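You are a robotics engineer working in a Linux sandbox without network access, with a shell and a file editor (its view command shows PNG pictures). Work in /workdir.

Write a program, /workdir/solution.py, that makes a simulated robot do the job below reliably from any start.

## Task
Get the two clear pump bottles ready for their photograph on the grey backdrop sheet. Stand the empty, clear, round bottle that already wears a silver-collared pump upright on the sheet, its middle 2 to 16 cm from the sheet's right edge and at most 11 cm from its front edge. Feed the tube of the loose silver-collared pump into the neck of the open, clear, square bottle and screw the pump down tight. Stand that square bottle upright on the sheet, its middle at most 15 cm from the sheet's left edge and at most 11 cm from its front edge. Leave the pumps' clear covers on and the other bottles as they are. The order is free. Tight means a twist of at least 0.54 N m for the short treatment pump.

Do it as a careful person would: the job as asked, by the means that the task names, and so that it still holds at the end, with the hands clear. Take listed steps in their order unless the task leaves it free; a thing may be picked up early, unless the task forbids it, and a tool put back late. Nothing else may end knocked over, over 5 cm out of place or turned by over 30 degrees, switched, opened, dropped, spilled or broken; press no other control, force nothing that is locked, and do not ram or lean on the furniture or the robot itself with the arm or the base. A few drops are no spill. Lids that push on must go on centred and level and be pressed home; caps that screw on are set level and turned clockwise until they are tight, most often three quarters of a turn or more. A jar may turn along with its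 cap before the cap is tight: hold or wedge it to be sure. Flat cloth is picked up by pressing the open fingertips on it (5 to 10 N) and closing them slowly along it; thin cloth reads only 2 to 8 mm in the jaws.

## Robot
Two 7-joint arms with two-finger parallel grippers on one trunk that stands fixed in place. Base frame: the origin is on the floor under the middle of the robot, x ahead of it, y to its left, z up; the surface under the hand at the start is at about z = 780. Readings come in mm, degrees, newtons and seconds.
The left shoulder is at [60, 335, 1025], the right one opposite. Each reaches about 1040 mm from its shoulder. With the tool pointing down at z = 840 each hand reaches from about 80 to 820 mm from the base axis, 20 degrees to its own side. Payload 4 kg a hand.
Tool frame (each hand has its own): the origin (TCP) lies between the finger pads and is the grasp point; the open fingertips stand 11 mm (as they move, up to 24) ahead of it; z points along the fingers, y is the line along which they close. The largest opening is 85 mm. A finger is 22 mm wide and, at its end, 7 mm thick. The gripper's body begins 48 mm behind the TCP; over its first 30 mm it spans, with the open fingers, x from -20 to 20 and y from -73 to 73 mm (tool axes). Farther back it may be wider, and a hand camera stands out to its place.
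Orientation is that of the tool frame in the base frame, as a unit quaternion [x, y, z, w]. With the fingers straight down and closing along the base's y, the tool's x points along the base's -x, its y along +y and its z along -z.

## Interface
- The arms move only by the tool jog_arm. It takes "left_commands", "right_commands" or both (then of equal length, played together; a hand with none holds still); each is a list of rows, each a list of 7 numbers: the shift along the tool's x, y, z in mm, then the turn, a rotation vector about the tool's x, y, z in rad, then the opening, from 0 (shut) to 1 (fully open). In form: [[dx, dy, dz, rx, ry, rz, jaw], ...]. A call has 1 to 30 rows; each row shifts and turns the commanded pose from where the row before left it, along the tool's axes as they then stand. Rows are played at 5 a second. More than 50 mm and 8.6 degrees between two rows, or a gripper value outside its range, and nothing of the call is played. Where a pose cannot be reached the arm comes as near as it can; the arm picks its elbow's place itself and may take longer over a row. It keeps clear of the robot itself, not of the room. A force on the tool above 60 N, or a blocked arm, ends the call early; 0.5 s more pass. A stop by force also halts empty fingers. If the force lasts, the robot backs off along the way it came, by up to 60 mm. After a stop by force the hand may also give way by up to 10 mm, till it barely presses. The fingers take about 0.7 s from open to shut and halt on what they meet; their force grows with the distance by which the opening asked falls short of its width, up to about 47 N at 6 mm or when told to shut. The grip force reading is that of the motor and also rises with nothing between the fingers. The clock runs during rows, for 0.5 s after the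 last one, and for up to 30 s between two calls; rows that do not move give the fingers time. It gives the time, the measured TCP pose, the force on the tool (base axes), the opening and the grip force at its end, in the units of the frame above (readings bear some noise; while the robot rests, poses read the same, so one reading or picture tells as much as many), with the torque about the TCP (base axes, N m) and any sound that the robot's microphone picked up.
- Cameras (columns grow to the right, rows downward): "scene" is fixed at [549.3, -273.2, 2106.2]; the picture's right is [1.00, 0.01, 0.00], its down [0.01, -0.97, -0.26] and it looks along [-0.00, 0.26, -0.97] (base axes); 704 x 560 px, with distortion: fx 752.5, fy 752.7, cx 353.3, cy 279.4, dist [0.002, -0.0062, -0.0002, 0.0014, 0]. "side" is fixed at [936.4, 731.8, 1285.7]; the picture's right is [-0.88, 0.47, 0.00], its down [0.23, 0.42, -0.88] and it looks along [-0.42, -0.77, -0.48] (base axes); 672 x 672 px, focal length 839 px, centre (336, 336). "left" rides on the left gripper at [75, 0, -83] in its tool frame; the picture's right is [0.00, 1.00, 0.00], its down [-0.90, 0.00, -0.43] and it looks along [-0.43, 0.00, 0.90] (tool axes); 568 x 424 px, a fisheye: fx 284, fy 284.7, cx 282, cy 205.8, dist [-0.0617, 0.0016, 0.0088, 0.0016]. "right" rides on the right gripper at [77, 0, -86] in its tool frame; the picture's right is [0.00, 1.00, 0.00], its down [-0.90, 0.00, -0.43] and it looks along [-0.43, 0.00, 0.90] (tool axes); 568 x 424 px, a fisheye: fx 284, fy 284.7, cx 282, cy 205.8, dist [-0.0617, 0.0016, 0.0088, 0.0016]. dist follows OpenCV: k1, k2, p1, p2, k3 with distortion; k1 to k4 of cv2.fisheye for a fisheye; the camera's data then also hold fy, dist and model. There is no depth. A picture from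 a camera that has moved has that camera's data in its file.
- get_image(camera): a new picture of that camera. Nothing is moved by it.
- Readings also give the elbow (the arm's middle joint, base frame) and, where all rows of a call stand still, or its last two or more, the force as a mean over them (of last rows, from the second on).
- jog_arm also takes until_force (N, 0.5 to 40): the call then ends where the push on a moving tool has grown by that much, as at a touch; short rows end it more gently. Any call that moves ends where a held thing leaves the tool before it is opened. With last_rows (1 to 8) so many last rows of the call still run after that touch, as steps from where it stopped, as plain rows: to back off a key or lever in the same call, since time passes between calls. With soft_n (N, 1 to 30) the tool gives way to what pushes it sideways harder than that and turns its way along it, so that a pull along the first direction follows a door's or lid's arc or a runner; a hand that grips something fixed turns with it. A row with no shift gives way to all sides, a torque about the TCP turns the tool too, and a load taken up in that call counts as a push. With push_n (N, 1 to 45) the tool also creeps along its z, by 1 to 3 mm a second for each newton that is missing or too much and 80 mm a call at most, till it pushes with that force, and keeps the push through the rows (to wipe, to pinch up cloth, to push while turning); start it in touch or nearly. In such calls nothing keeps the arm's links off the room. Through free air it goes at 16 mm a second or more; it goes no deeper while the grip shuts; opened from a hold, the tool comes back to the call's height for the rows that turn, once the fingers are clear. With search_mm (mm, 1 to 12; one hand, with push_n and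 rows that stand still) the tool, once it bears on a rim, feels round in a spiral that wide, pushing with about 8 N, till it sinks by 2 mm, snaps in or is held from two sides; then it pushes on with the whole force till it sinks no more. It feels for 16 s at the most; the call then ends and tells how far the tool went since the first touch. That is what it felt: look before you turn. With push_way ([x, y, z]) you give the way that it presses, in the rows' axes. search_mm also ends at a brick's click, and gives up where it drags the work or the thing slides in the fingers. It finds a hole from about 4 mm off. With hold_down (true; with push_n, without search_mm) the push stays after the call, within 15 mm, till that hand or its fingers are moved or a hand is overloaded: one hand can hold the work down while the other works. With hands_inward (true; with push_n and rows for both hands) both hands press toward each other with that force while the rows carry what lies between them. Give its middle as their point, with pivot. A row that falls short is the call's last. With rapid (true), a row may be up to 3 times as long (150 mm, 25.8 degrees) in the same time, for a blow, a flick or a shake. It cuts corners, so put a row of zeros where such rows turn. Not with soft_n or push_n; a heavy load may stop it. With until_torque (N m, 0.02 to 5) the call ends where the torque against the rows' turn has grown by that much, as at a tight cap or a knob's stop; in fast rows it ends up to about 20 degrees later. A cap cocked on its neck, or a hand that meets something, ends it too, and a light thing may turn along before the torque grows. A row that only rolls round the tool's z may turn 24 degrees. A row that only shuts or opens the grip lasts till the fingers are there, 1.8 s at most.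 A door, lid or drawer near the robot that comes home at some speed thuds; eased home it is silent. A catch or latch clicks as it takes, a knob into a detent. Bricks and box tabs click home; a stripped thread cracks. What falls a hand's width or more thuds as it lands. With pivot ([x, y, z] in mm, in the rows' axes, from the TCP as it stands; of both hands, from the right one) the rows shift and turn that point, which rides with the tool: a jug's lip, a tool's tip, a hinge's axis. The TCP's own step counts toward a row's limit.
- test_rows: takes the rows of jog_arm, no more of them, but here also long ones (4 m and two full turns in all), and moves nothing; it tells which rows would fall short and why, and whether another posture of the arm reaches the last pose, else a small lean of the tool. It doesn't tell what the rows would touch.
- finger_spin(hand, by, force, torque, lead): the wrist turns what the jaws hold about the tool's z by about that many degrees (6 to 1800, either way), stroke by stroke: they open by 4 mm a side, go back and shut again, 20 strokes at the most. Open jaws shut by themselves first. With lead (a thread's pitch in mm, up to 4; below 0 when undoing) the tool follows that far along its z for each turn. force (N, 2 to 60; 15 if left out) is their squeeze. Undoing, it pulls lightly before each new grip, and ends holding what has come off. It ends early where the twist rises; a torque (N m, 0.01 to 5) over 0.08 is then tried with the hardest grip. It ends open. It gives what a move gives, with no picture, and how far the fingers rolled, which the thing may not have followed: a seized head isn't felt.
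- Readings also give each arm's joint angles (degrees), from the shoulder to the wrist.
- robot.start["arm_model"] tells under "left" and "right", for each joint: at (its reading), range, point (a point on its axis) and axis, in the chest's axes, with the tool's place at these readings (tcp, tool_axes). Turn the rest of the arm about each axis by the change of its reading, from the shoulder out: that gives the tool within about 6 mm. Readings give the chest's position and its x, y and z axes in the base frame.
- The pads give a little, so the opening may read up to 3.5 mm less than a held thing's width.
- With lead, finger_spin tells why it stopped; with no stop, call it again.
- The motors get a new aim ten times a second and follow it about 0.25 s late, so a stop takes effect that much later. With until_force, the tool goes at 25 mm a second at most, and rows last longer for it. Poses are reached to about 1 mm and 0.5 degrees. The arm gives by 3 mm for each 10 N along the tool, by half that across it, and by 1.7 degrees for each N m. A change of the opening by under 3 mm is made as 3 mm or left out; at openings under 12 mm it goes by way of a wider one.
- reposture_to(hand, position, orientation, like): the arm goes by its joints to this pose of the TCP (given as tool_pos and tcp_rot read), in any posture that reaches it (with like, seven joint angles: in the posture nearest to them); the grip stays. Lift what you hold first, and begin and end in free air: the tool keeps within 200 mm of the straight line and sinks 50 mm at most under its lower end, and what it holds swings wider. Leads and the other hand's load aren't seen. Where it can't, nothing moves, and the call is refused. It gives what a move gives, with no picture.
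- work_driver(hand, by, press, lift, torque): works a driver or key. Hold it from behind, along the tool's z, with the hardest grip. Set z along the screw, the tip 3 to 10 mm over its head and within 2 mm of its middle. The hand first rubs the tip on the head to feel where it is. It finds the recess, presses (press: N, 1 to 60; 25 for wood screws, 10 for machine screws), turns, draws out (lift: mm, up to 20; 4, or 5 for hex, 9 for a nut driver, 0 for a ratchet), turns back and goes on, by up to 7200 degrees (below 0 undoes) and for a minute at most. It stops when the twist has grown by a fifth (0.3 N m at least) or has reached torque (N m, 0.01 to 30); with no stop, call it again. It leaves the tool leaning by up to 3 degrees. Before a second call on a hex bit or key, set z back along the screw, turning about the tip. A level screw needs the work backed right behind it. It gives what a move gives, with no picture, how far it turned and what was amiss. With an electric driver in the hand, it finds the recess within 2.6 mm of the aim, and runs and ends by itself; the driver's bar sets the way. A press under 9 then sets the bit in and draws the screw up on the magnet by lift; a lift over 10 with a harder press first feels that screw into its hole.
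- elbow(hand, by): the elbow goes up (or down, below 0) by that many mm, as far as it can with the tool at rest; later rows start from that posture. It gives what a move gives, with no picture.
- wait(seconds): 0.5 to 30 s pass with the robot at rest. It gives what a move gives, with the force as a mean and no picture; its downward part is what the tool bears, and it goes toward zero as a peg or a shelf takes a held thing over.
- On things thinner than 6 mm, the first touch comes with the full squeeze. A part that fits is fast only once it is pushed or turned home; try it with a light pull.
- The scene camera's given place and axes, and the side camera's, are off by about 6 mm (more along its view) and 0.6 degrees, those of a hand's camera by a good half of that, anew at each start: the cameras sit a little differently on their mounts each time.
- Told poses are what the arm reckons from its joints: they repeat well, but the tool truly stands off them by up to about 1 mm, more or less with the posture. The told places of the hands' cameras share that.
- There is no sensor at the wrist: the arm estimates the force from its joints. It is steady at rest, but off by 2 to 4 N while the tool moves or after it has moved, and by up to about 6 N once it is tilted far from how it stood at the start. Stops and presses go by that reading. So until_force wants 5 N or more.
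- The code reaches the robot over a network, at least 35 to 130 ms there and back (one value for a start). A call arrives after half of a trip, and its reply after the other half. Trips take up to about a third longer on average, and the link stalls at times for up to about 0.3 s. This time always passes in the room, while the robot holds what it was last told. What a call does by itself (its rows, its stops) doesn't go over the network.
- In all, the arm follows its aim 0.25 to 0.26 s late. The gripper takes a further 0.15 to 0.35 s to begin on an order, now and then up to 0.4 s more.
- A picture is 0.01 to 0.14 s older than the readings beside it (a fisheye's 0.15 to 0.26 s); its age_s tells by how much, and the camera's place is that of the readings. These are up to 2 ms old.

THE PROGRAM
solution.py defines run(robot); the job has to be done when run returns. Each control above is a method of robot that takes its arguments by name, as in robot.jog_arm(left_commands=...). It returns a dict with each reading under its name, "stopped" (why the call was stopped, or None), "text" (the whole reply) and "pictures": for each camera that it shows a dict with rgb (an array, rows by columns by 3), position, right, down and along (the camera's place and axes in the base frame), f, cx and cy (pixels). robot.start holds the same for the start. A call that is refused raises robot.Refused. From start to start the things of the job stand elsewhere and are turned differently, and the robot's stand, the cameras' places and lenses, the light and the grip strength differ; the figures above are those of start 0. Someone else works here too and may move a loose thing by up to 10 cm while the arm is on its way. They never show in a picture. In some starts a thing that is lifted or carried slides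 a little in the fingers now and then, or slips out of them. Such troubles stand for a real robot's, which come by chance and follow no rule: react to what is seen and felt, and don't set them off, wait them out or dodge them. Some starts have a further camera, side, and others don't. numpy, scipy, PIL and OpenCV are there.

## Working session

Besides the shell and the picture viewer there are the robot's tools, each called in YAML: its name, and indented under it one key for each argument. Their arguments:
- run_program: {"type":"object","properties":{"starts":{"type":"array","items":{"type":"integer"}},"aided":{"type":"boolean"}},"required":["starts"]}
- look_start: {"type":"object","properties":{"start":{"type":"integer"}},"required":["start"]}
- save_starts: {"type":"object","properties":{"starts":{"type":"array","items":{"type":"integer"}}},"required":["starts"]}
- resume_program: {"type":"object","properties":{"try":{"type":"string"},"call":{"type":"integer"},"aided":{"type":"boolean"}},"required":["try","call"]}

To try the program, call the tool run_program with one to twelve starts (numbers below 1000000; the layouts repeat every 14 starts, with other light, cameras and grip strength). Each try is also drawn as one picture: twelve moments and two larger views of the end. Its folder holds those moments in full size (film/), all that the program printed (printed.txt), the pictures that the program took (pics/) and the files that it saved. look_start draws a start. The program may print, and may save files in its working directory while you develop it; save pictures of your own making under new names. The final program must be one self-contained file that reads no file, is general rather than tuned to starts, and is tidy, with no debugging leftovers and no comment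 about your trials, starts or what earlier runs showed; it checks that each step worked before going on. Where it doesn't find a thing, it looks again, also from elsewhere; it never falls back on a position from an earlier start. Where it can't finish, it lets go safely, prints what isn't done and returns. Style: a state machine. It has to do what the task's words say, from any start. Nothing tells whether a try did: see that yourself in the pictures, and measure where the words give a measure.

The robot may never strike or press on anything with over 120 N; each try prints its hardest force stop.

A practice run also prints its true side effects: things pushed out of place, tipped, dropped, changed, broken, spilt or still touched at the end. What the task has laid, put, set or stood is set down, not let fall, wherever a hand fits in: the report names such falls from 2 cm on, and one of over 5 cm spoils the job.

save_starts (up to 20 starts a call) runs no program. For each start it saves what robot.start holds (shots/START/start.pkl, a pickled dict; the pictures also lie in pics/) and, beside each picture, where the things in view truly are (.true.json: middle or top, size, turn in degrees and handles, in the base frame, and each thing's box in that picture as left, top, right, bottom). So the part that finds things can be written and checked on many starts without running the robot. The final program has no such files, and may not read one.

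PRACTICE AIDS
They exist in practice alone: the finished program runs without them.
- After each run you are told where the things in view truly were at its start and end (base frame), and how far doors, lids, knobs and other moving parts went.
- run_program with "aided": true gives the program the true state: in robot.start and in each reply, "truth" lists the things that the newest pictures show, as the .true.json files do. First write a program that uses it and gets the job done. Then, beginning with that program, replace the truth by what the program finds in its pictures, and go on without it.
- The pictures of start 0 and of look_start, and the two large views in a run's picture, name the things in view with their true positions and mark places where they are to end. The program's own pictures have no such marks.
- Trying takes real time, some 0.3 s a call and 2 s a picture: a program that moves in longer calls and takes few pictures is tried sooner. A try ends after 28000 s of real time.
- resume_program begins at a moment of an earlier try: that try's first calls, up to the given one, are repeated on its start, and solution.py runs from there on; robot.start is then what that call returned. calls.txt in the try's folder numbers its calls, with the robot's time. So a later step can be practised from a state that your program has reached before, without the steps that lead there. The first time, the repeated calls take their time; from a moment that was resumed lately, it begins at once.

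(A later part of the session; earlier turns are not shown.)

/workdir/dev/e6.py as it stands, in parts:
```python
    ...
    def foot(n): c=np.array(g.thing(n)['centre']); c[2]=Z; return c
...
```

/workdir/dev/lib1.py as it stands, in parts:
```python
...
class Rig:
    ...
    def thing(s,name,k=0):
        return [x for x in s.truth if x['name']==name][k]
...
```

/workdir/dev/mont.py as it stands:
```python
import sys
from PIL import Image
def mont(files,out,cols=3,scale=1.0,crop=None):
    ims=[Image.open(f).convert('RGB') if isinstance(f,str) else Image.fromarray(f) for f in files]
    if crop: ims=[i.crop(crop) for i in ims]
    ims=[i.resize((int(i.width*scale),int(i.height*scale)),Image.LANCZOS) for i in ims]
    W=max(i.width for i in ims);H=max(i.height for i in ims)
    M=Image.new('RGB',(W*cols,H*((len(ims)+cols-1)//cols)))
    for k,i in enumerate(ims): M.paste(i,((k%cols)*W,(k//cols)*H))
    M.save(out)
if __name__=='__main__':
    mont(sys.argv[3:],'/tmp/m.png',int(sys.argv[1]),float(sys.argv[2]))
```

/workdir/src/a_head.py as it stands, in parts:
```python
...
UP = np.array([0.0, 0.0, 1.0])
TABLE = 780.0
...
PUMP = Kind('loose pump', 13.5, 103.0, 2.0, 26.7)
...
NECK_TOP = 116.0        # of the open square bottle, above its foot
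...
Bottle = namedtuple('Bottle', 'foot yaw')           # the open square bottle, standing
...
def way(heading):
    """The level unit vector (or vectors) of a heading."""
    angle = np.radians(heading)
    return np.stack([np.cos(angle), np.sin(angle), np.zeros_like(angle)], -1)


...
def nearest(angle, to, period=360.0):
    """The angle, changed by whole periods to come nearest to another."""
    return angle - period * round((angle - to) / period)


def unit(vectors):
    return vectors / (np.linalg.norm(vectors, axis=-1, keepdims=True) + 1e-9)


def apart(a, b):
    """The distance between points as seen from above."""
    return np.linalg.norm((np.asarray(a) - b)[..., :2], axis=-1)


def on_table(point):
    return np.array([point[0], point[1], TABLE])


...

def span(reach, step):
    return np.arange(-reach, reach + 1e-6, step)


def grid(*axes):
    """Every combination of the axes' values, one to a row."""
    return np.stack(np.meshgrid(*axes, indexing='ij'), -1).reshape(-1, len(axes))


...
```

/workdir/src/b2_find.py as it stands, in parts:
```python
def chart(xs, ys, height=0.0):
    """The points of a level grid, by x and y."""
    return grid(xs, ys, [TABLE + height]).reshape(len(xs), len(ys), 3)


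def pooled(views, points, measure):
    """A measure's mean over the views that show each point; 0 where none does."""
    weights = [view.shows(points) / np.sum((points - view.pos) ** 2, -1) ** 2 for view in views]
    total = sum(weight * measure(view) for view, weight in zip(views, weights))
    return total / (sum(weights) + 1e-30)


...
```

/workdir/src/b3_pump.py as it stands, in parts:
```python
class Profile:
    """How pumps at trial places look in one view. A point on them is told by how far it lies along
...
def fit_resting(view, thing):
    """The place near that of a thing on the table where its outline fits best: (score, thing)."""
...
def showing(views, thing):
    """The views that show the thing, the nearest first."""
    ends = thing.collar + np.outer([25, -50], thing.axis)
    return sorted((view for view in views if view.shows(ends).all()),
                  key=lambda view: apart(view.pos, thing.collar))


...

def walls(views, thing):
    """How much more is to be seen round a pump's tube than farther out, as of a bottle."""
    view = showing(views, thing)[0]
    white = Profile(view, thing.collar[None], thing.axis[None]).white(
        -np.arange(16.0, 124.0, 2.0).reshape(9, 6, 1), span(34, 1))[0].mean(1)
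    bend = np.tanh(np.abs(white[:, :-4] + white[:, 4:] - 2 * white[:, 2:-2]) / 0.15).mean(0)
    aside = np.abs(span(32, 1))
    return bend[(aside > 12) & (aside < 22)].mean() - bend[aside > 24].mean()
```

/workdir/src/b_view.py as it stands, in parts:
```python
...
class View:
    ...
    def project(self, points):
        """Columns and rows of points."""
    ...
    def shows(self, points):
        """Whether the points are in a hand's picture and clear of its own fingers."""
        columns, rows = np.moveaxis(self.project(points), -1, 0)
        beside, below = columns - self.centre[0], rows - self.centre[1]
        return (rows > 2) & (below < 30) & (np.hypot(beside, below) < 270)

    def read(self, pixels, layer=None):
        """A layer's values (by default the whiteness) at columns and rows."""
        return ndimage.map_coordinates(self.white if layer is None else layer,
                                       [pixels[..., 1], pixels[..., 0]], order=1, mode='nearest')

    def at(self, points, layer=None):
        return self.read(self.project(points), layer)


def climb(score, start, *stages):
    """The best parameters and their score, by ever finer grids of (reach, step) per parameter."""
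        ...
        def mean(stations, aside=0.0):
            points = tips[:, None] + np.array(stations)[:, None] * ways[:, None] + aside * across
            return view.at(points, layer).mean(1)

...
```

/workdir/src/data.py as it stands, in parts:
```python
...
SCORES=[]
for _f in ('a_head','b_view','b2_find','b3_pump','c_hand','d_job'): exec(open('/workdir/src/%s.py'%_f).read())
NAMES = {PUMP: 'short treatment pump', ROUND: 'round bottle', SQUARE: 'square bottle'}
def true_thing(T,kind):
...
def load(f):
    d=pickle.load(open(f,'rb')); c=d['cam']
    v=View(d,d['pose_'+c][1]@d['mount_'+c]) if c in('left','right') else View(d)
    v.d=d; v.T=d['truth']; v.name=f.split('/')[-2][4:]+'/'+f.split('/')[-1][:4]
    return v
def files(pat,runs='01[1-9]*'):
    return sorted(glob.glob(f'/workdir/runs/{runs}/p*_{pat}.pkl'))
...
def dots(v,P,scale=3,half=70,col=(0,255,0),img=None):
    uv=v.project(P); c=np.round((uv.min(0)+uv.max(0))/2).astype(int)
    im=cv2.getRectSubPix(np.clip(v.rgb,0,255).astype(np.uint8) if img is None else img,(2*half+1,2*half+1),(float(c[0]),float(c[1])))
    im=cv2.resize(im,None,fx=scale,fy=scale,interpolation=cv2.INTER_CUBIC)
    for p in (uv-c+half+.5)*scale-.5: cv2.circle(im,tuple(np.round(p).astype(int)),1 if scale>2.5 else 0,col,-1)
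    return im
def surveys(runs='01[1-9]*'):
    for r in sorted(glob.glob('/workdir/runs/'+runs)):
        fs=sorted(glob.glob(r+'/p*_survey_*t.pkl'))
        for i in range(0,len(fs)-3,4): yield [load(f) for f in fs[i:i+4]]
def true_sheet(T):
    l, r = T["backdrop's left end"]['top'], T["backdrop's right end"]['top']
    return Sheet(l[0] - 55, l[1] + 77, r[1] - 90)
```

View /tmp/m.png

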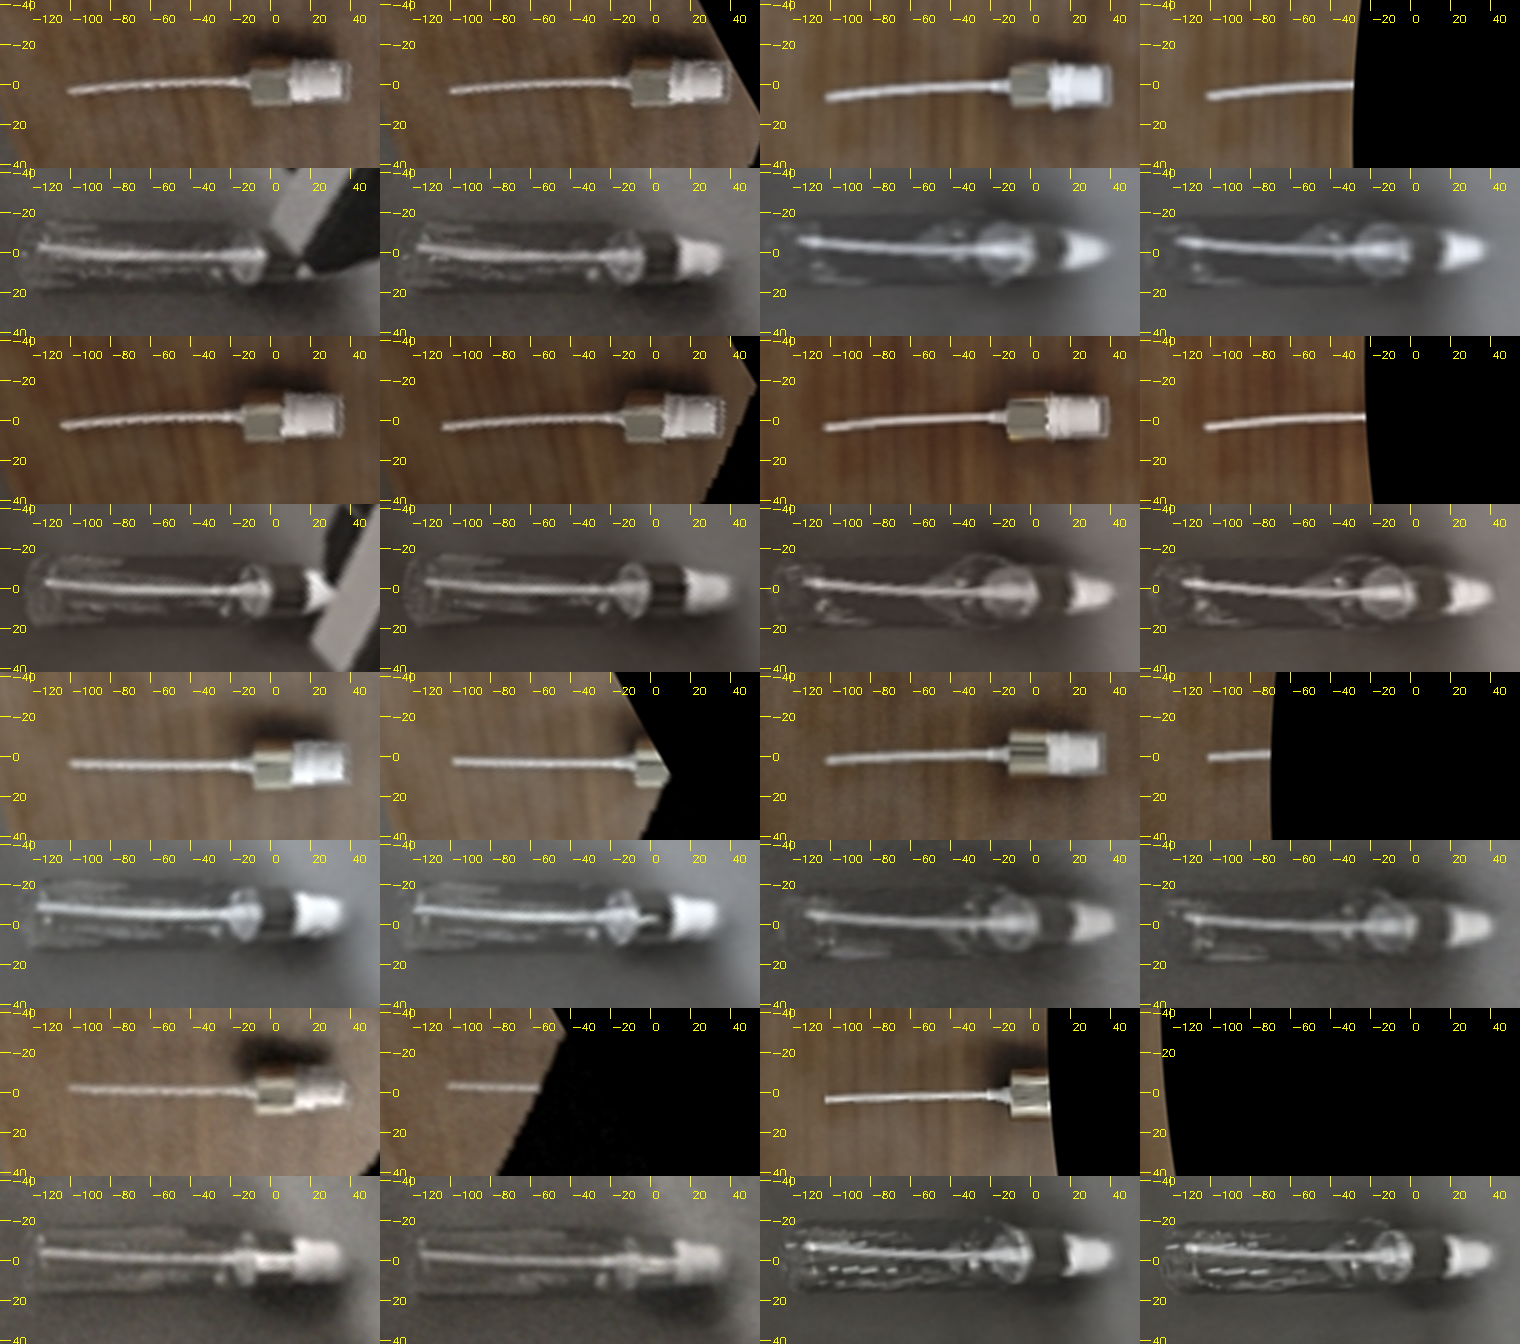

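```bash
cd /workdir/src; python3 - <<'E'
s=open('b3_pump.py').read()
s=s[:s.index("def walls(")]+'''def walls(views, thing):
    """How much more is to be seen round a pump's tube than farther out, as of a bottle."""
    def bends(view):
        _, (_, collar, axis) = fit_resting(view, thing._replace(kind=PUMP))
        white = Profile(view, collar[None], axis[None]).white(
            -np.arange(16.0, 124.0, 2.0).reshape(9, 6, 1), span(34, 1))[0].mean(1)
        return np.tanh(np.abs(white[:, :-4] + white[:, 4:] - 2 * white[:, 2:-2]) / 0.15).mean(0)

    bend, aside = np.mean([bends(view) for view in showing(views, thing)], 0), np.abs(span(32, 1))
    return bend[(aside > 12) & (aside < 22)].mean() - bend[aside > 24].mean()
'''
open('b3_pump.py','w').write(s)
E
cat > b4_square.py <<'E'


def line_fit(view, points, tangents):
    """How well faint light lines in a picture follow curves, given by rows of points."""
    pixels = view.project(points)
    along = 1.5 * unit(view.project(points + tangents) - pixels)
    middle = view.read(pixels)

    def features(step):
        before, after = view.read(pixels - step), view.read(pixels + step)
        ridge = middle - (before + after) / 2
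        return np.tanh(ridge / 0.02), np.tanh(np.hypot(ridge, (after - before) / 2) / 0.04)

    (ridge, edge), (_, noise) = features(along[..., ::-1] * [1, -1]), features(along)
    return (0.5 * ridge + edge - noise).mean(-1)


def square_fit(view, trials):
    """How well the open square bottle fits the picture at trial places (x, y, yaw)."""
    feet = trials[:, None] * [1, 1, 0] + TABLE * UP
    angles = np.arange(0.0, 360.0, 15.0)
    score = sum(weight * line_fit(view, feet + radius * way(angles) + height * UP, way(angles + 90))
                for weight, radius, height in ((1.5, 10.0, NECK_TOP), (0.7, 11.0, 98.5)))
    faces = trials[:, 2:] + np.repeat([0.0, 90.0, 180.0, 270.0], 5)
    offsets = np.tile(span(11, 5.5), 4)[:, None] * way(faces + 90)
    score += sum(line_fit(view, feet + half * way(faces) + offsets + height * UP, way(faces + 90))
                 for half, height in ((16.3, 92.0), (17.0, 0.5)))
    across = unit(np.cross(feet - view.pos, UP))
    sides = way(trials[:, 2:] + [0.0, 90.0])
    corner = 6 * across + 12 * np.sum(np.sign(np.sum(sides * across, 2))[..., None] * sides, 1)[:, None]
    heights = np.linspace(8, 84, 12)[:, None] * UP
    return score + line_fit(view, np.hstack([feet + corner + heights, feet - corner + heights]), UP)


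def find_square(views, xs, ys):
    """The open square bottle, if it stands within a region."""
    step = xs[1] - xs[0]
    radius = np.hypot(*grid(*[span(16, step)] * 2).T).reshape(-1, len(span(16, step)))
    ring = np.exp(-((radius - 10) / 1.5) ** 2)
    points = chart(xs, ys, NECK_TOP)

    def rim(view):
        lines = np.tanh((view.white - cv2.GaussianBlur(view.white, (0, 0), 2.0)) / 0.03)
        return cv2.filter2D(view.at(points, lines), -1, ring / ring.sum())

    def score(trials):
        rims = trials * [1, 1, 0] + (TABLE + NECK_TOP) * UP
        return pooled(views, rims, lambda view: square_fit(view, trials))

    rims = pooled(views, points, rim)
    peaks = rims == ndimage.maximum_filter(rims, 9)
    necks = points[peaks][np.argsort(-rims[peaks])[:25]]
    guesses = [climb(score, neck * [1, 1, 0], [(1.5, 1.5), (1.5, 1.5), (40, 10)]) for neck in necks]
    fits = [climb(score, guess, [(3, 1), (3, 1), (9, 3)], [(0.5, 0.5), (0.5, 0.5), (2, 1)])
            for guess, _ in sorted(guesses, key=lambda guess: -guess[1])[:4]]
    best, fit = max(fits, key=lambda fit: fit[1])
    SCORES[:] = [(round(f, 2), np.round(b)) for b, f in sorted(fits, key=lambda fit: -fit[1])]
    return Bottle(on_table(best), best[2]) if fit > 0 else None
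E
sed -i "s/'b3_pump',/'b3_pump','b4_square',/" data.py
cat > /tmp/t4.py <<'E'
exec(open('/workdir/src/data.py').read())
def rep(name,b,T,t):
    q=T['square bottle']; far=[s for s in SCORES if apart(s[1],np.array(q['centre']))>8]
    print(name,np.round(b.foot[:2]-q['centre'][:2],1),round(nearest(b.yaw-q['yaw'],0,90)),'%.2f'%SCORES[0][0],'false',far[:1],'%.1fs'%(time.time()-t))
for r in sorted(glob.glob('/workdir/runs/01[1-9]*')):
    r=os.path.basename(r); vs=next(surveys(r)); T=vs[-1].T; sh=true_sheet(T); t=time.time()
    b=find_square(vs,np.arange(360,sh.front+110,1.5),np.arange(sh.right-30,sh.left+30,1.5)); rep(vs[0].name,b,T,t)
for pat in ('fetch_square_left','hold_square_left'):
  for r in sorted(glob.glob('/workdir/runs/01[1-9]*')):
    v=load(files(pat,os.path.basename(r))[0]); c=v.T['square bottle']['centre']; t=time.time(); R=130 if pat[0]=='f' else 30
    b=find_square([v],c[0]+span(R,1.5),c[1]+span(R,1.5)); rep(pat+' '+v.name,b,v.T,t)
E
python3 /tmp/t4.py
```

```text
start1/p001 [-1.5  0. ] -5 2.35 false [(np.float64(1.13), array([ 490., -165.,  -14.]))] 1.4s
start2/p001 [-2.  -0.5] -1 2.33 false [(np.float64(1.27), array([766.,  64.,  -1.]))] 1.4s
start4/p001 [-2.5  0. ] 4 2.16 false [(np.float64(1.12), array([737., 294.,  43.]))] 1.3s
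start4/p001 [-2.  0.] 20 2.31 false [(np.float64(1.12), array([822., 308., -15.]))] 1.3s
start5/p001 [ 0.5 -2. ] -1 1.79 false [(np.float64(1.35), array([770., 258., -30.]))] 1.1s
start10/p001 [ -82.5 -234.5] -4 1.49 false [(np.float64(1.49), array([ 488., -166.,   22.]))] 1.1s
start11/p001 [-1.   1.5] -22 1.68 false [(np.float64(1.25), array([766., 102.,  -9.]))] 1.1s
start12/p001 [182.5 269. ] -35 0.94 false [(np.float64(0.94), array([696., 276., -15.]))] 1.1s
start13/p001 [-1.  1.] 0 2.87 false [(np.float64(1.37), array([777., 303.,   6.]))] 1.1s
start14/p001 [1. 0.] -5 2.10 false [(np.float64(1.34), array([772., 150.,   0.]))] 1.4s
start6/p001 [0.  1.5] -10 2.67 false [(np.float64(1.02), array([ 822., -381.,    6.]))] 1.2s
start7/p001 [ 0.  -0.5] -1 2.07 false [(np.float64(1.44), array([770., 104.,   2.]))] 1.3s
start9/p001 [-1. -3.] 11 2.18 false [(np.float64(1.27), array([769.,  58.,   1.]))] 1.2s
fetch_square_left start1/p006 [-1. -2.] -5 2.42 false [(np.float64(1.91), array([564.,  40., -27.]))] 0.3s
fetch_square_left start2/p006 [-1.   0.5] 2 2.60 false [(np.float64(1.66), array([540.,  60.,   4.]))] 0.3s
fetch_square_left start4/p006 [-10.5   1. ] 8 1.50 false [(np.float64(1.5), array([584.,  43.,   3.]))] 0.2s
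fetch_square_left start4/p006 [-11.   1.] -10 1.50 false [(np.float64(1.5), array([583.,  43., -15.]))] 0.2s
fetch_square_left start5/p006 [ -3. -11.] 12 1.82 false [(np.float64(1.82), array([572., -23., -12.]))] 0.3s
fetch_square_left start10/p006 [-10.  -4.] 11 1.54 false [(np.float64(1.54), array([561.,  64.,  37.]))] 0.3s
fetch_square_left start11/p006 [-5.5 -1. ] -16 1.32 false [(np.float64(1.11), array([504., -44., -12.]))] 0.3s
fetch_square_left start12/p006 [-10.5  -4.5] 8 1.41 false [(np.float64(1.41), array([504.,   2.,  28.]))] 0.4s
fetch_square_left start13/p006 [-2.5 -0.5] 7 2.32 false [(np.float64(1.04), array([624., -79.,   7.]))] 0.3s
fetch_square_left start14/p006 [ -2.5 -10. ] 9 1.88 false [(np.float64(1.88), array([564., 100.,  -9.]))] 0.3s
fetch_square_left start6/p006 [-4.5 -5.5] 6 1.86 false [(np.float64(0.85), array([696., -47.,  -4.]))] 0.3s
fetch_square_left start7/p006 [-7.5 -9. ] 18 1.39 false [(np.float64(1.39), array([562.,  51., -26.]))] 0.3s
fetch_square_left start9/p006 [-11.  -4.] 11 1.47 false [(np.float64(1.47), array([564.,  64.,  27.]))] 0.3s
hold_square_left start1/p007 [-2.  0.] 1 2.96 false [(np.float64(1.58), array([556.,  46.,  15.]))] 0.2s
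hold_square_left start2/p007 [ 2. -1.] 1 3.16 false [(np.float64(1.47), array([558.,  46.,  15.]))] 0.2s
hold_square_left start4/p007 [-2.5  2.5] -5 2.62 false [(np.float64(1.64), array([576.,  18.,  26.]))] 0.2s
hold_square_left start4/p007 [-3.  4.] -6 2.49 false [(np.float64(1.8), array([560.,  50.,  20.]))] 0.2s
hold_square_left start5/p007 [4.5 0. ] 2 3.15 false [(np.float64(1.46), array([562.,  50.,   9.]))] 0.2s
hold_square_left start10/p007 [-2.5  2.5] 5 3.02 false [(np.float64(1.87), array([569.,   8.,   9.]))] 0.2s
hold_square_left start11/p007 [-1.   1.5] -5 2.97 false [(np.float64(1.25), array([551.,  63.,  26.]))] 0.2s
hold_square_left start12/p007 [0.5 0. ] -6 2.75 false [(np.float64(1.61), array([522.,  14.,  18.]))] 0.2s
hold_square_left start13/p007 [-2.5 -0.5] -4 2.94 false [(np.float64(1.68), array([567.,  12.,   9.]))] 0.2s
hold_square_left start14/p007 [0.  1.5] -5 2.87 false [(np.float64(1.91), array([574.,  10., -22.]))] 0.2s
hold_square_left start6/p007 [0.  2.5] -7 2.84 false [(np.float64(2.05), array([582.,  15.,  23.]))] 0.2s
hold_square_left start7/p007 [ 1.5 -2. ] 9 2.87 false [(np.float64(1.52), array([560.,  40.,  20.]))] 0.2s
hold_square_left start9/p007 [ 1.5 -2. ] 2 3.26 false [(np.float64(1.73), array([571.,  12.,  22.]))] 0.2s
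```

```bash
cd /workdir/src; cat > /tmp/v4.py <<'E'
exec(open('/workdir/src/data.py').read())
def model(T):
    q=T['square bottle']; f=on_table(q['centre']); y=q['yaw']; a=np.arange(0,360,20.)
    P=[f+10*way(a)+116*UP,f+11*way(a)+98.5*UP]
    faces=y+np.repeat([0.,90,180,270],5); off=np.tile(span(11,5.5),4)[:,None]*way(faces+90)
    P+=[f+h*way(faces)+off+z*UP for h,z in((16.3,92),(17,.5))]
    return np.vstack(P)
def enh(v):
    w=v.white-cv2.GaussianBlur(v.white,(0,0),6); return np.dstack([np.clip(128+w*600,0,255).astype(np.uint8)]*3)
ims=[]
for r in ['012_start4','013_start10','013_start12','013_start7']:
    v=load(files('fetch_square_left',r)[0]); P=model(v.T)
    ims+=[dots(v,P[[0,9,60,70]],4,45,img=None,col=(0,255,0)),dots(v,P,4,45,img=enh(v))]
    vs=next(surveys(r))
    for v in vs[::2]: ims+=[dots(v,P,5,36,img=enh(v))]
mont(ims,'/tmp/m.png',cols=4)
E
python3 /tmp/v4.py
```

```text
(no output)
```

View /tmp/m.png

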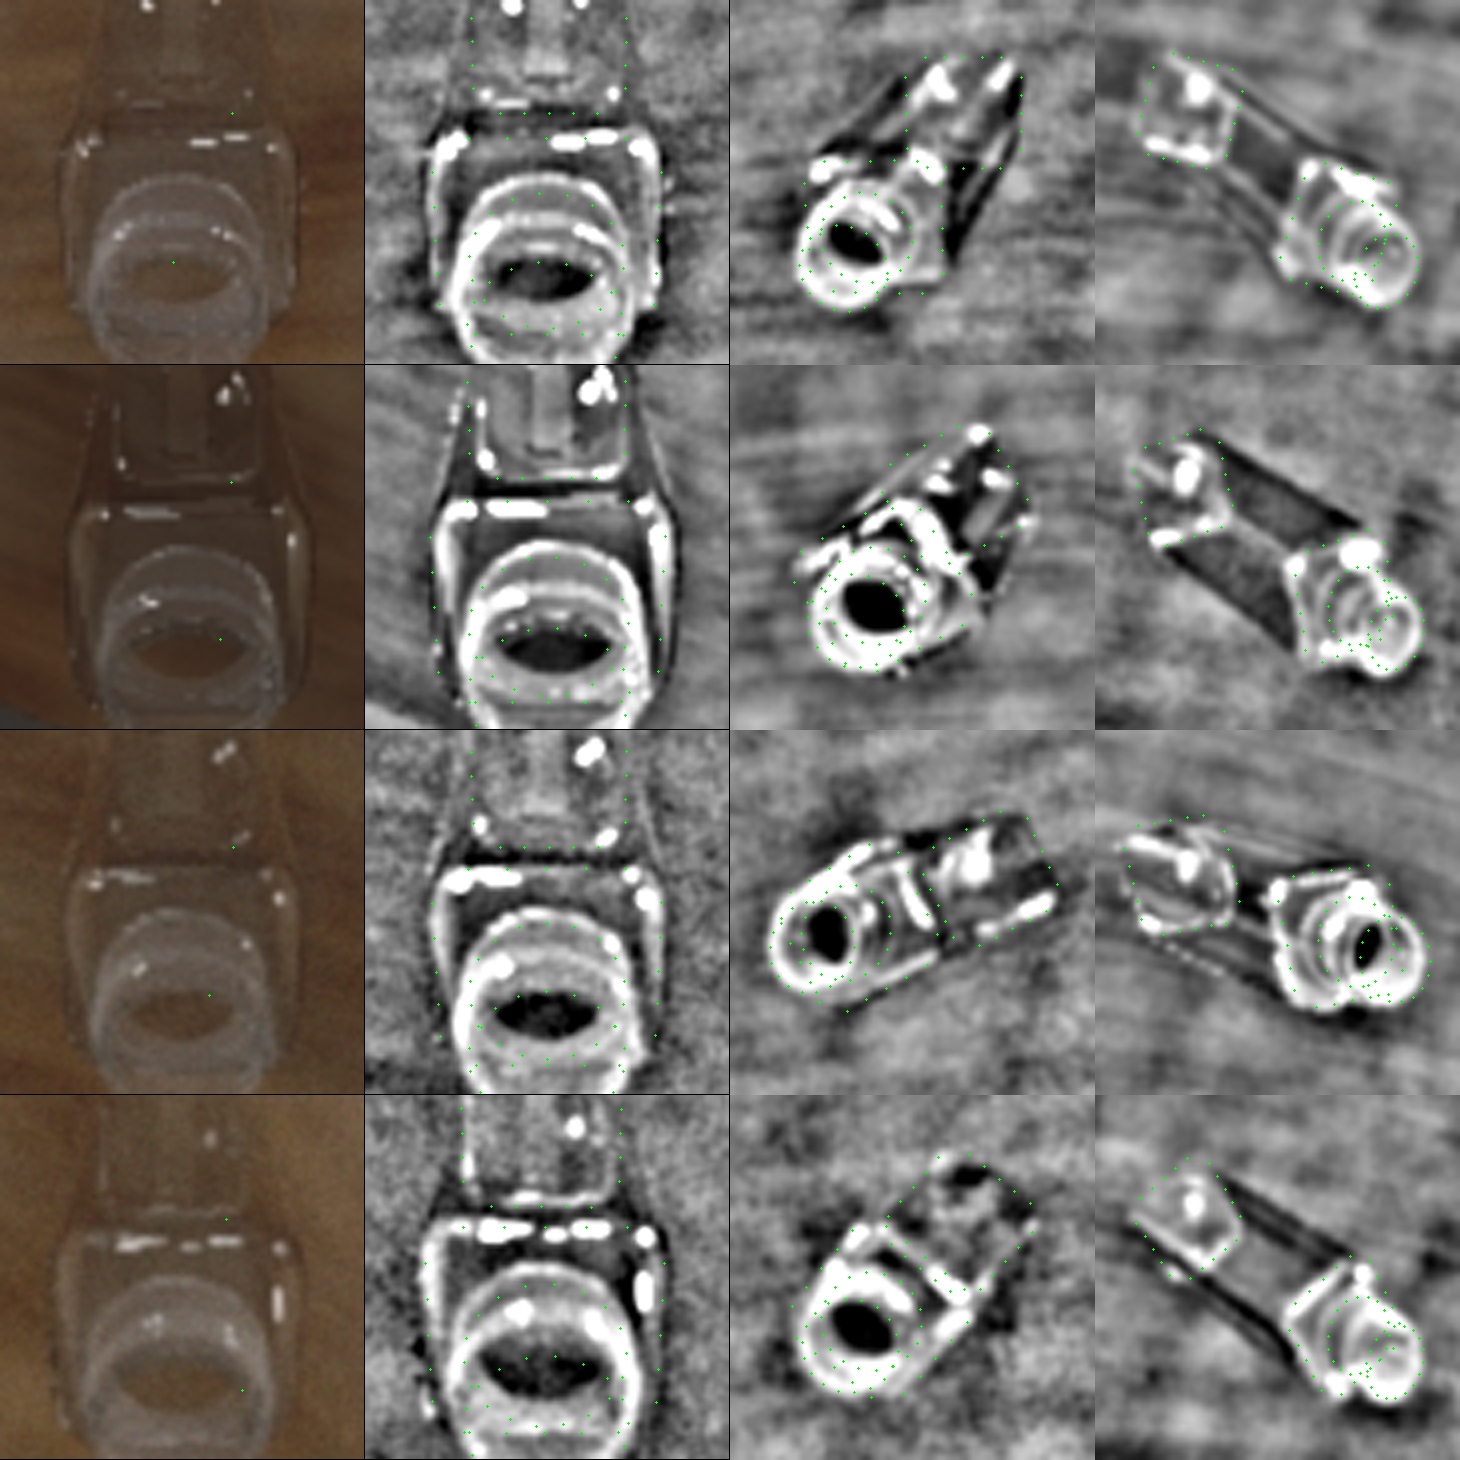

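```bash
cd /workdir/src; cat > /tmp/t5.py <<'E'
exec(open('/workdir/src/data.py').read())
def near(v):
    q=v.T['square bottle']; t0=np.array([*q['centre'][:2],q['yaw']])
    b,s=climb(lambda t:square_fit(v,t),t0,[(4,.5),(4,.5),(9,3)])
    return '%s %.2f'%(np.round(b-t0,1),s)
for r in sorted(glob.glob('/workdir/runs/01[1-9]*')):
    r=os.path.basename(r); vs=next(surveys(r))
    print(r,near(vs[0]),near(vs[2]),'hover',near(load(files('fetch_square_left',r)[0])))
E
python3 /tmp/t5.py
```

```text
011_start1 [-0.5  1.  -6. ] 2.48 [-1.  0. -3.] 2.75 hover [-1. -1. -3.] 2.56
011_start2 [-2.5 -0.5  0. ] 2.18 [-1.5 -1.   6. ] 2.95 hover [-1.   0.5  3. ] 2.54
011_start4 [-2.   0.5 -9. ] 2.67 [-2.5 -1.5  0. ] 2.40 hover [-2.  -0.5  0. ] 2.33
012_start4 [-2.  1. -9.] 2.64 [-2.  -1.5  0. ] 2.36 hover [-2.5 -0.5  0. ] 2.37
012_start5 [ 0. -2. -3.] 3.03 [0. 1. 3.] 2.48 hover [ 1.  -1.5  0. ] 2.79
013_start10 [0. 2. 9.] 2.44 [ 0.  -2.5  3. ] 3.13 hover [-1.5  0.   0. ] 2.57
013_start11 [-1.5  0.   9. ] 1.95 [2.  2.5 6. ] 2.13 hover [-1.5  0.5 -9. ] 2.28
013_start12 [-1.5  1.  -9. ] 2.60 [ 1. -3. -6.] 2.64 hover [-1.  0.  0.] 2.57
013_start13 [-1.  1.  0.] 2.79 [-1.  1.  0.] 3.05 hover [-2.5 -0.5  6. ] 2.30
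013_start14 [ 1.  -0.5 -3. ] 3.26 [-3.  -2.5 -6. ] 2.97 hover [-0.5 -1.   3. ] 2.66
013_start6 [ 0.   1.5 -9. ] 2.85 [ 0.   1.5 -9. ] 2.50 hover [0.5 1.  6. ] 2.85
013_start7 [-0.5 -0.5  0. ] 2.67 [ 0.5 -1.5 -3. ] 2.53 hover [-1.5 -0.5  3. ] 2.10
013_start9 [-1.  -3.5  9. ] 2.57 [1.  0.5 3. ] 2.71 hover [ 0.  -1.5 -3. ] 2.65
```

```bash
cd /workdir/src; cat > /tmp/t6.py <<'E'
exec(open('/workdir/src/data.py').read())
# mean response of candidate curves at the fitted place, per kind of view
sets={'near':[],'hover':[],'side':[]}
for r in sorted(glob.glob('/workdir/runs/01[1-9]*')):
    r=os.path.basename(r); vs=next(surveys(r))
    sets['near']+=[vs[0],vs[2]]; sets['hover'].append(load(files('fetch_square_left',r)[0])); sets['side'].append(load(files('hold_square_left',r)[0]))
np.set_printoptions(linewidth=200,precision=0,suppress=True)
for name,vs in sets.items():
    A=0;B=0;C=0
    zs=np.arange(118,92,-2.); rs=np.arange(7,15.1,1); z2=[96,94,92,90,88,86,6,4,2,0]; hs=np.arange(13,19.1,1)
    for v in vs:
        q=v.T['square bottle']; t0=np.array([*q['centre'][:2],q['yaw']])
        b,s=climb(lambda t:square_fit(v,t),t0,[(4,.5),(4,.5),(0,3)])
        f=on_table(b) if name=='near' else on_table(t0); a=np.arange(0,360,10.)
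        faces=t0[2]+np.repeat([0.,90,180,270],7); off=np.tile(span(10.5,3.5),4)[:,None]*way(faces+90)
        A=A+np.array([[line_fit(v,f+r*way(a)+z*UP,way(a+90)) for r in rs] for z in zs])
        B=B+np.array([[line_fit(v,f+h*way(faces)+off+z*UP,way(faces+90)) for h in hs] for z in z2])
    print(name,'rings',rs); [print(int(z),100*row/len(vs)) for z,row in zip(zs,A)]
    print('squares',hs); [print(int(z),100*row/len(vs)) for z,row in zip(z2,B)]
E
python3 /tmp/t6.py
```

```text
near rings [ 7.  8.  9. 10. 11. 12. 13. 14. 15.]
118 [11. 36. 52. 52. 27.  9. -1. -4. -3.]
116 [-5. 24. 67. 76. 50.  6. -2.  1.  1.]
114 [-7. 21. 54. 63. 50. 32. 16.  8.  5.]
112 [15. 21. 20. 31. 48. 49. 34. 16.  7.]
110 [23. 15. 10. 22. 42. 47. 32. 18.  9.]
108 [25. 26. 24. 26. 32. 29. 17. 16. 16.]
106 [30. 43. 42. 29. 15. 10. 12. 16. 16.]
104 [28. 48. 46. 26. 10.  6. 12. 20. 19.]
102 [15. 31. 32. 26. 18. 16. 24. 20. 15.]
100 [-0.  4. 16. 22. 34. 42. 28. 15.  7.]
98 [ -9. -11.   0.  28.  49.  46.  23.   8.   7.]
96 [-13. -10.   4.  30.  44.  30.  16.  10.  13.]
94 [-6.  0. 11. 19. 19. 16. 12. 16. 22.]
squares [13. 14. 15. 16. 17. 18. 19.]
96 [16. 24. 29. 31. 21. 12.  5.]
94 [18. 36. 42. 37. 22.  7. -1.]
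92 [28. 44. 45. 38. 16.  5.  0.]
90 [33. 44. 41. 27. 13.  5.  4.]
88 [32. 34. 28. 19. 13.  4.  3.]
86 [22. 23. 18. 13. 11.  5.  6.]
6 [16. 24. 24. 13.  5.  3.  5.]
4 [12. 22. 26. 25. 17.  8.  6.]
2 [ 7. 18. 24. 30. 30. 18.  5.]
0 [ 2. 11. 21. 31. 35. 24.  9.]
hover rings [ 7.  8.  9. 10. 11. 12. 13. 14. 15.]
118 [10. 25. 13. 10. 10. 15. 13.  8. 10.]
116 [-7. 12. 37. 37. 26. 17. 10. 15. 13.]
114 [-9. -0. 30. 55. 45. 21. 19. 17. 12.]
112 [-5.  9. 30. 35. 48. 50. 29. 14.  9.]
110 [12. 23. 19. 18. 41. 62. 45. 18.  9.]
108 [26. 27. 14. 13. 42. 52. 38. 29. 20.]
106 [37. 25. 22. 24. 32. 40. 29. 27. 31.]
104 [26. 31. 33. 34. 27. 23. 25. 31. 34.]
102 [32. 32. 39. 40. 24. 20. 26. 31. 27.]
100 [33. 44. 32. 31. 30. 30. 33. 21. 17.]
98 [14. 34. 36. 22. 33. 51. 33. 10. 14.]
96 [ 4.  4. 22. 33. 45. 48. 25. 14. 13.]
94 [-6. -6. -1. 34. 57. 37. 18. 14. 20.]
squares [13. 14. 15. 16. 17. 18. 19.]
96 [20. 15. 27. 26. 22. 18. 12.]
94 [13. 24. 31. 33. 25. 15.  9.]
92 [23. 21. 39. 44. 18. 11. 14.]
90 [26. 32. 40. 38. 25. 13. 13.]
88 [20. 35. 36. 36. 25. 20. 17.]
86 [19. 22. 28. 39. 32. 18. 17.]
6 [13. 17. 15. 15. 14. 12. 23.]
4 [11. 19. 22. 18. 14. 11. 22.]
2 [ 4. 19. 27. 23. 15. 17. 22.]
0 [ 3. 13. 27. 27. 20. 22. 27.]
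side rings [ 7.  8.  9. 10. 11. 12. 13. 14. 15.]
118 [11. 10.  5.  3.  4.  6. 10. 15. 17.]
116 [21. 28. 36. 33. 33. 26. 18. 11.  5.]
114 [14.  8.  7.  8.  6.  8.  7. 10. 11.]
112 [-9. -7. -3. -3. -3.  3.  1. -0. -0.]
110 [11. 13. 13. 12.  9.  3.  3.  4.  2.]
108 [ 8.  9. 15. 18. 16. 12.  7.  4. -1.]
106 [ 9.  9.  7.  5. -0. -5. -4. -2. -3.]
104 [ -0.  -1.  -0.   0.  -5.  -8. -10.  -8. -11.]
102 [-0. -1. -7. -8. -4. -4. -5. -3.  1.]
100 [ 4. 11. 17. 21. 12. 13. 17.  9.  4.]
98 [ 3. 10. 16. 21. 29. 29. 28. 26. 16.]
96 [ 8.  6.  7.  7.  8. 13. 13. 16. 19.]
94 [-4. -1. -2. -6. -5. -6. -4.  2.  8.]
squares [13. 14. 15. 16. 17. 18. 19.]
96 [19. 22. 22. 14. 16. 13. 16.]
94 [11. 21. 30. 26. 25. 24. 16.]
92 [10. 21. 24. 19. 12. 12. 12.]
90 [ 3.  5.  8. 13.  7.  8.  7.]
88 [ 5.  5.  8. 14. 10.  4.  2.]
86 [ 9.  8. 12. 13. 15. 10.  5.]
6 [15. 19. 17. 18. 20. 22. 23.]
4 [14. 23. 26. 30. 30. 24. 17.]
2 [ 9. 17. 31. 35. 30. 28. 27.]
0 [14. 17. 22. 22. 32. 35. 28.]
```

```bash
cd /workdir/src; python3 - <<'E'
s=open('b4_square.py').read()
s=s.replace("((1.5, 10.0, NECK_TOP), (0.7, 11.0, 98.5))","((1.5, 9.8, NECK_TOP - 0.5), (1.0, 11.4, 97.5))").replace("((16.3, 92.0), (17.0, 0.5))","((15.3, 92.5), (16.5, 1.0))")
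s=s[:s.index("def find_square(")]+'''def fit_square(view, bottle, reach):
    """The place near that of the open bottle where it fits best: (score, bottle)."""
    best, fit = climb(lambda trials: square_fit(view, trials), np.array([*bottle.foot[:2], bottle.yaw]),
                      [(reach, 1.5), (reach, 1.5), (37.5, 15)], [(1, 0.5), (1, 0.5), (12, 3)])
    return fit, Bottle(on_table(best), best[2])


def light_rings(view, xs, ys, count):
    """The places on the table under what looks most like the rim of an open neck."""
    offsets = span(15, xs[1] - xs[0])
    ring = np.exp(-((np.hypot(offsets[:, None], offsets) - 9.8) / 1.5) ** 2)
    points = chart(xs, ys, NECK_TOP)
    lines = np.tanh((view.white - cv2.GaussianBlur(view.white, (0, 0), 2.5)) / 0.04)
    rings = cv2.filter2D(view.at(points, lines), -1, ring) * view.shows(points)
    peaks = (rings == ndimage.maximum_filter(rings, 5)) & (rings > 0)
    return points[peaks][np.argsort(-rings[peaks])[:count]] - NECK_TOP * UP


def find_square(views, xs, ys):
    """The open square bottle, if it stands within a region."""
    guesses = [fit_square(view, Bottle(foot, 0.0), 1.5) for view in views for foot in light_rings(view, xs, ys, 30)]
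    fits = []
    for _, guess in sorted(guesses, key=lambda guess: -guess[0])[:8]:
        each = [fit_square(view, guess, 6) for view in views if view.shows(guess.foot + NECK_TOP * UP)]
        fit, bottle = max(each, key=lambda fit: fit[0], default=(0, None))
        fits.append(((fit + np.mean([0, *(score for score, _ in each)][-len(each):])) / 2, bottle))
    fit, bottle = max(fits, key=lambda fit: fit[0], default=(0, None))
    SCORES[:] = [(round(float(f), 2), np.round(b.foot[:2])) for f, b in sorted(fits, key=lambda fit: -fit[0])]
    return bottle if fit > 0 else None
'''
open('b4_square.py','w').write(s)
E
python3 /tmp/t4.py
```

```text
Traceback (most recent call last):
  File "/tmp/t4.py", line 7, in <module>
    b=find_square(vs,np.arange(360,sh.front+110,1.5),np.arange(sh.right-30,sh.left+30,1.5)); rep(vs[0].name,b,T,t)
                                                                                             ~~~^^^^^^^^^^^^^^^^^^
  File "/tmp/t4.py", line 3, in rep
    q=T['square bottle']; far=[s for s in SCORES if apart(s[1],np.array(q['centre']))>8]
                                                    ~~~~~^^^^^^^^^^^^^^^^^^^^^^^^^^^^
  File "<string>", line 61, in apart
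ValueError: operands could not be broadcast together with shapes (2,) (3,) 
```

```bash
cd /workdir/src; sed -i "s/np.array(q\['centre'\]))>8/np.array(q['centre'][:2]))>8/" /tmp/t4.py; python3 /tmp/t4.py
```

```text
start1/p001 [-1.5 -1. ] -6 3.29 false [(1.43, array([770.,   2.]))] 3.9s
start2/p001 [-1.  -1.5] 3 2.96 false [(1.68, array([774., 302.]))] 3.9s
start4/p001 [-1.5  0.5] -7 3.03 false [(1.58, array([723.,  60.]))] 4.1s
start4/p001 [-2.   0.5] 20 3.06 false [(1.61, array([722.,  59.]))] 4.4s
start5/p001 [-0.5 -2. ] 0 3.36 false [(1.61, array([768.,  41.]))] 4.4s
start10/p001 [ 1. -1.] 1 3.30 false [(1.49, array([738., 104.]))] 3.9s
start11/p001 [-1.5  1.5] -9 2.53 false [(1.41, array([769., 104.]))] 3.4s
start12/p001 [ 0.5 -2.5] 1 2.97 false [(1.75, array([714.,   8.]))] 4.1s
start13/p001 [-1.5  1. ] 3 3.40 false [(1.74, array([778., 304.]))] 4.0s
start14/p001 [ 1.  -0.5] -6 3.17 false [(1.47, array([742.,  -3.]))] 4.2s
start6/p001 [0.5 0.5] -10 3.36 false [(1.37, array([726.,   2.]))] 4.1s
start7/p001 [ 2.  -1.5] -1 3.02 false [(1.53, array([704., 294.]))] 4.3s
start9/p001 [0.5 2. ] 8 2.98 false [(1.41, array([ 628., -167.]))] 4.3sTraceback (most recent call last):
  File "/tmp/t4.py", line 11, in <module>
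    b=find_square([v],c[0]+span(R,1.5),c[1]+span(R,1.5)); rep(pat+' '+v.name,b,v.T,t)
  File "<string>", line 62, in find_square
AttributeError: 'NoneType' object has no attribute 'foot'
```

```bash
cd /workdir/src; python3 - <<'E'
s=open('b4_square.py').read()
old=s[s.index("    fits = []\n"):]
new='''    fits = []
    for _, guess in sorted(guesses, key=lambda guess: -guess[0])[:8]:
        each = [fit_square(view, guess, 6) for view in views if view.shows(guess.foot + NECK_TOP * UP)]
        if each:
            fit, bottle = max(each, key=first)
            fits.append(((fit + np.mean([*map(first, each)])) / 2, bottle))
    fit, bottle = max(fits, key=first, default=(0, None))
    SCORES[:] = [(round(float(f), 2), np.round(b.foot[:2])) for f, b in sorted(fits, key=lambda fit: -fit[0])]
    return bottle if fit > 0 else None
'''
s=s.replace(old,new).replace("(37.5, 15)], [(1, 0.5), (1, 0.5), (12, 3)])","(37.5, 15)], [(1, 0.5), (1, 0.5), (42, 3)])")
s=s.replace("guesses = [fit_square(view, Bottle(foot, 0.0), 1.5) for view in views for foot in light_rings(view, xs, ys, 30)]","guesses = [climb(lambda trials: square_fit(view, trials), foot * [1, 1, 0], [(1.5, 1.5), (1.5, 1.5), (37.5, 15)])[::-1]\n               for view in views for foot in light_rings(view, xs, ys, 40)]")
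s=s.replace("        each = [fit_square(view, guess, 6)","        guess = Bottle(on_table(guess), guess[2])\n        each = [fit_square(view, guess, 6)")
open('b4_square.py','w').write(s)
s=open('a_head.py').read()
s=s.replace("def span(","def first(pair):\n    return pair[0]\n\n\ndef span(")
open('a_head.py','w').write(s)
s=open('b_view.py').read()
s=s.replace("first","beheld")
open('b_view.py','w').write(s)
E
python3 /tmp/t4.py
```

```text
start1/p001 [-1.5 -1. ] -6 3.29 false [(1.64, array([769., 103.]))] 2.6s
start2/p001 [-1.  -1.5] 3 2.96 false [(1.68, array([774., 302.]))] 2.7s
start4/p001 [-1.5  0.5] -7 3.03 false [(1.57, array([723.,  60.]))] 3.5s
start4/p001 [-2.   0.5] 20 3.06 false [(1.61, array([722.,  59.]))] 3.5s
start5/p001 [ 0.  -2.5] 0 3.35 false [(1.62, array([768.,  42.]))] 2.8s
start10/p001 [ 1. -1.] 1 3.30 false [(1.49, array([738., 104.]))] 2.7s
start11/p001 [-1.5  1.5] -9 2.53 false [(1.43, array([742.,  45.]))] 2.9s
start12/p001 [ 0.5 -2.5] 1 2.97 false [(1.3, array([697., -60.]))] 3.5s
start13/p001 [-1.5  1. ] 3 3.40 false [(1.55, array([766.,  61.]))] 3.1s
start14/p001 [ 1.  -0.5] -6 3.18 false [(1.48, array([742.,  -3.]))] 3.2s
start6/p001 [0.5 0.5] -10 3.36 false [(1.37, array([726.,   2.]))] 3.8s
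start7/p001 [ 2.  -1.5] -1 3.02 false [(1.56, array([772., 104.]))] 3.7s
start9/p001 [0.5 2. ] 8 2.98 false [(1.41, array([744.,  39.]))] 3.7s
fetch_square_left start1/p006 [-1.5 -1.5] 0 2.74 false [(1.04, array([680., -51.]))] 0.9s
fetch_square_left start2/p006 [ 0. -1.] 0 2.77 false [(1.72, array([540.,  60.]))] 1.0s
fetch_square_left start4/p006 [-10.5   1. ] 8 1.40 false [(1.4, array([584.,  43.]))] 0.9s
fetch_square_left start4/p006 [-12.5   1. ] -1 1.35 false [(1.35, array([582.,  43.]))] 0.9s
fetch_square_left start5/p006 [ 2. -3.] -3 2.19 false [(0.97, array([454., -46.]))] 0.9s
fetch_square_left start10/p006 [-3.  1.] 4 2.00 false [(1.03, array([456., 138.]))] 0.9s
fetch_square_left start11/p006 [-4.5 -1.5] -15 1.72 false [(1.08, array([498., -44.]))] 0.7s
fetch_square_left start12/p006 [-3.  0.] 4 1.62 false [(1.09, array([402.,  89.]))] 0.8s
fetch_square_left start13/p006 [-1.5  0. ] -3 2.60 false [(0.96, array([434.,  24.]))] 0.8s
fetch_square_left start14/p006 [ 2.5 -4. ] -12 1.95 false [(1.3, array([681.,  69.]))] 0.8s
fetch_square_left start6/p006 [0. 0.] 2 2.45 false [(1.05, array([717., -46.]))] 0.8s
fetch_square_left start7/p006 [-7.  -8.5] 17 1.35 false [(1.35, array([562.,  52.]))] 0.8s
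fetch_square_left start9/p006 [-11.   -3.5] -4 1.62 false [(1.62, array([564.,  64.]))] 0.9s
hold_square_left start1/p007 [-1.5 -0.5] 1 3.39 false [(1.64, array([556.,  46.]))] 1.0s
hold_square_left start2/p007 [ 2.5 -2. ] 4 3.60 false [(1.49, array([572.,  12.]))] 0.8s
hold_square_left start4/p007 [-1.   2.5] 1 3.42 false [(1.69, array([577.,  16.]))] 0.7s
hold_square_left start4/p007 [-0.5  2.5] 0 3.38 false [(1.6, array([562.,  49.]))] 0.7s
hold_square_left start5/p007 [4.5 0.5] 4 3.50 false [(1.87, array([574.,  12.]))] 0.7s
hold_square_left start10/p007 [-2.  1.] 7 3.59 false [(1.5, array([552.,  46.]))] 0.8s
hold_square_left start11/p007 [0.5 0.5] 1 3.26 false [(1.68, array([568.,  20.]))] 0.7s
hold_square_left start12/p007 [ 1.5 -0.5] -2 3.25 false [(1.78, array([524.,  14.]))] 0.7s
hold_square_left start13/p007 [-2.5 -0.5] -4 3.31 false [(1.9, array([577.,  -3.]))] 0.8s
hold_square_left start14/p007 [1.5 0.5] 4 3.18 false [(1.6, array([573.,   8.]))] 0.8s
hold_square_left start6/p007 [1. 2.] 1 3.27 false [(1.75, array([542.,   2.]))] 0.7s
hold_square_left start7/p007 [ 2.  -3.5] 10 3.18 false [(1.73, array([558.,  38.]))] 0.7s
hold_square_left start9/p007 [ 1.5 -3. ] 5 3.43 false [(1.76, array([568.,  11.]))] 0.7s
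```

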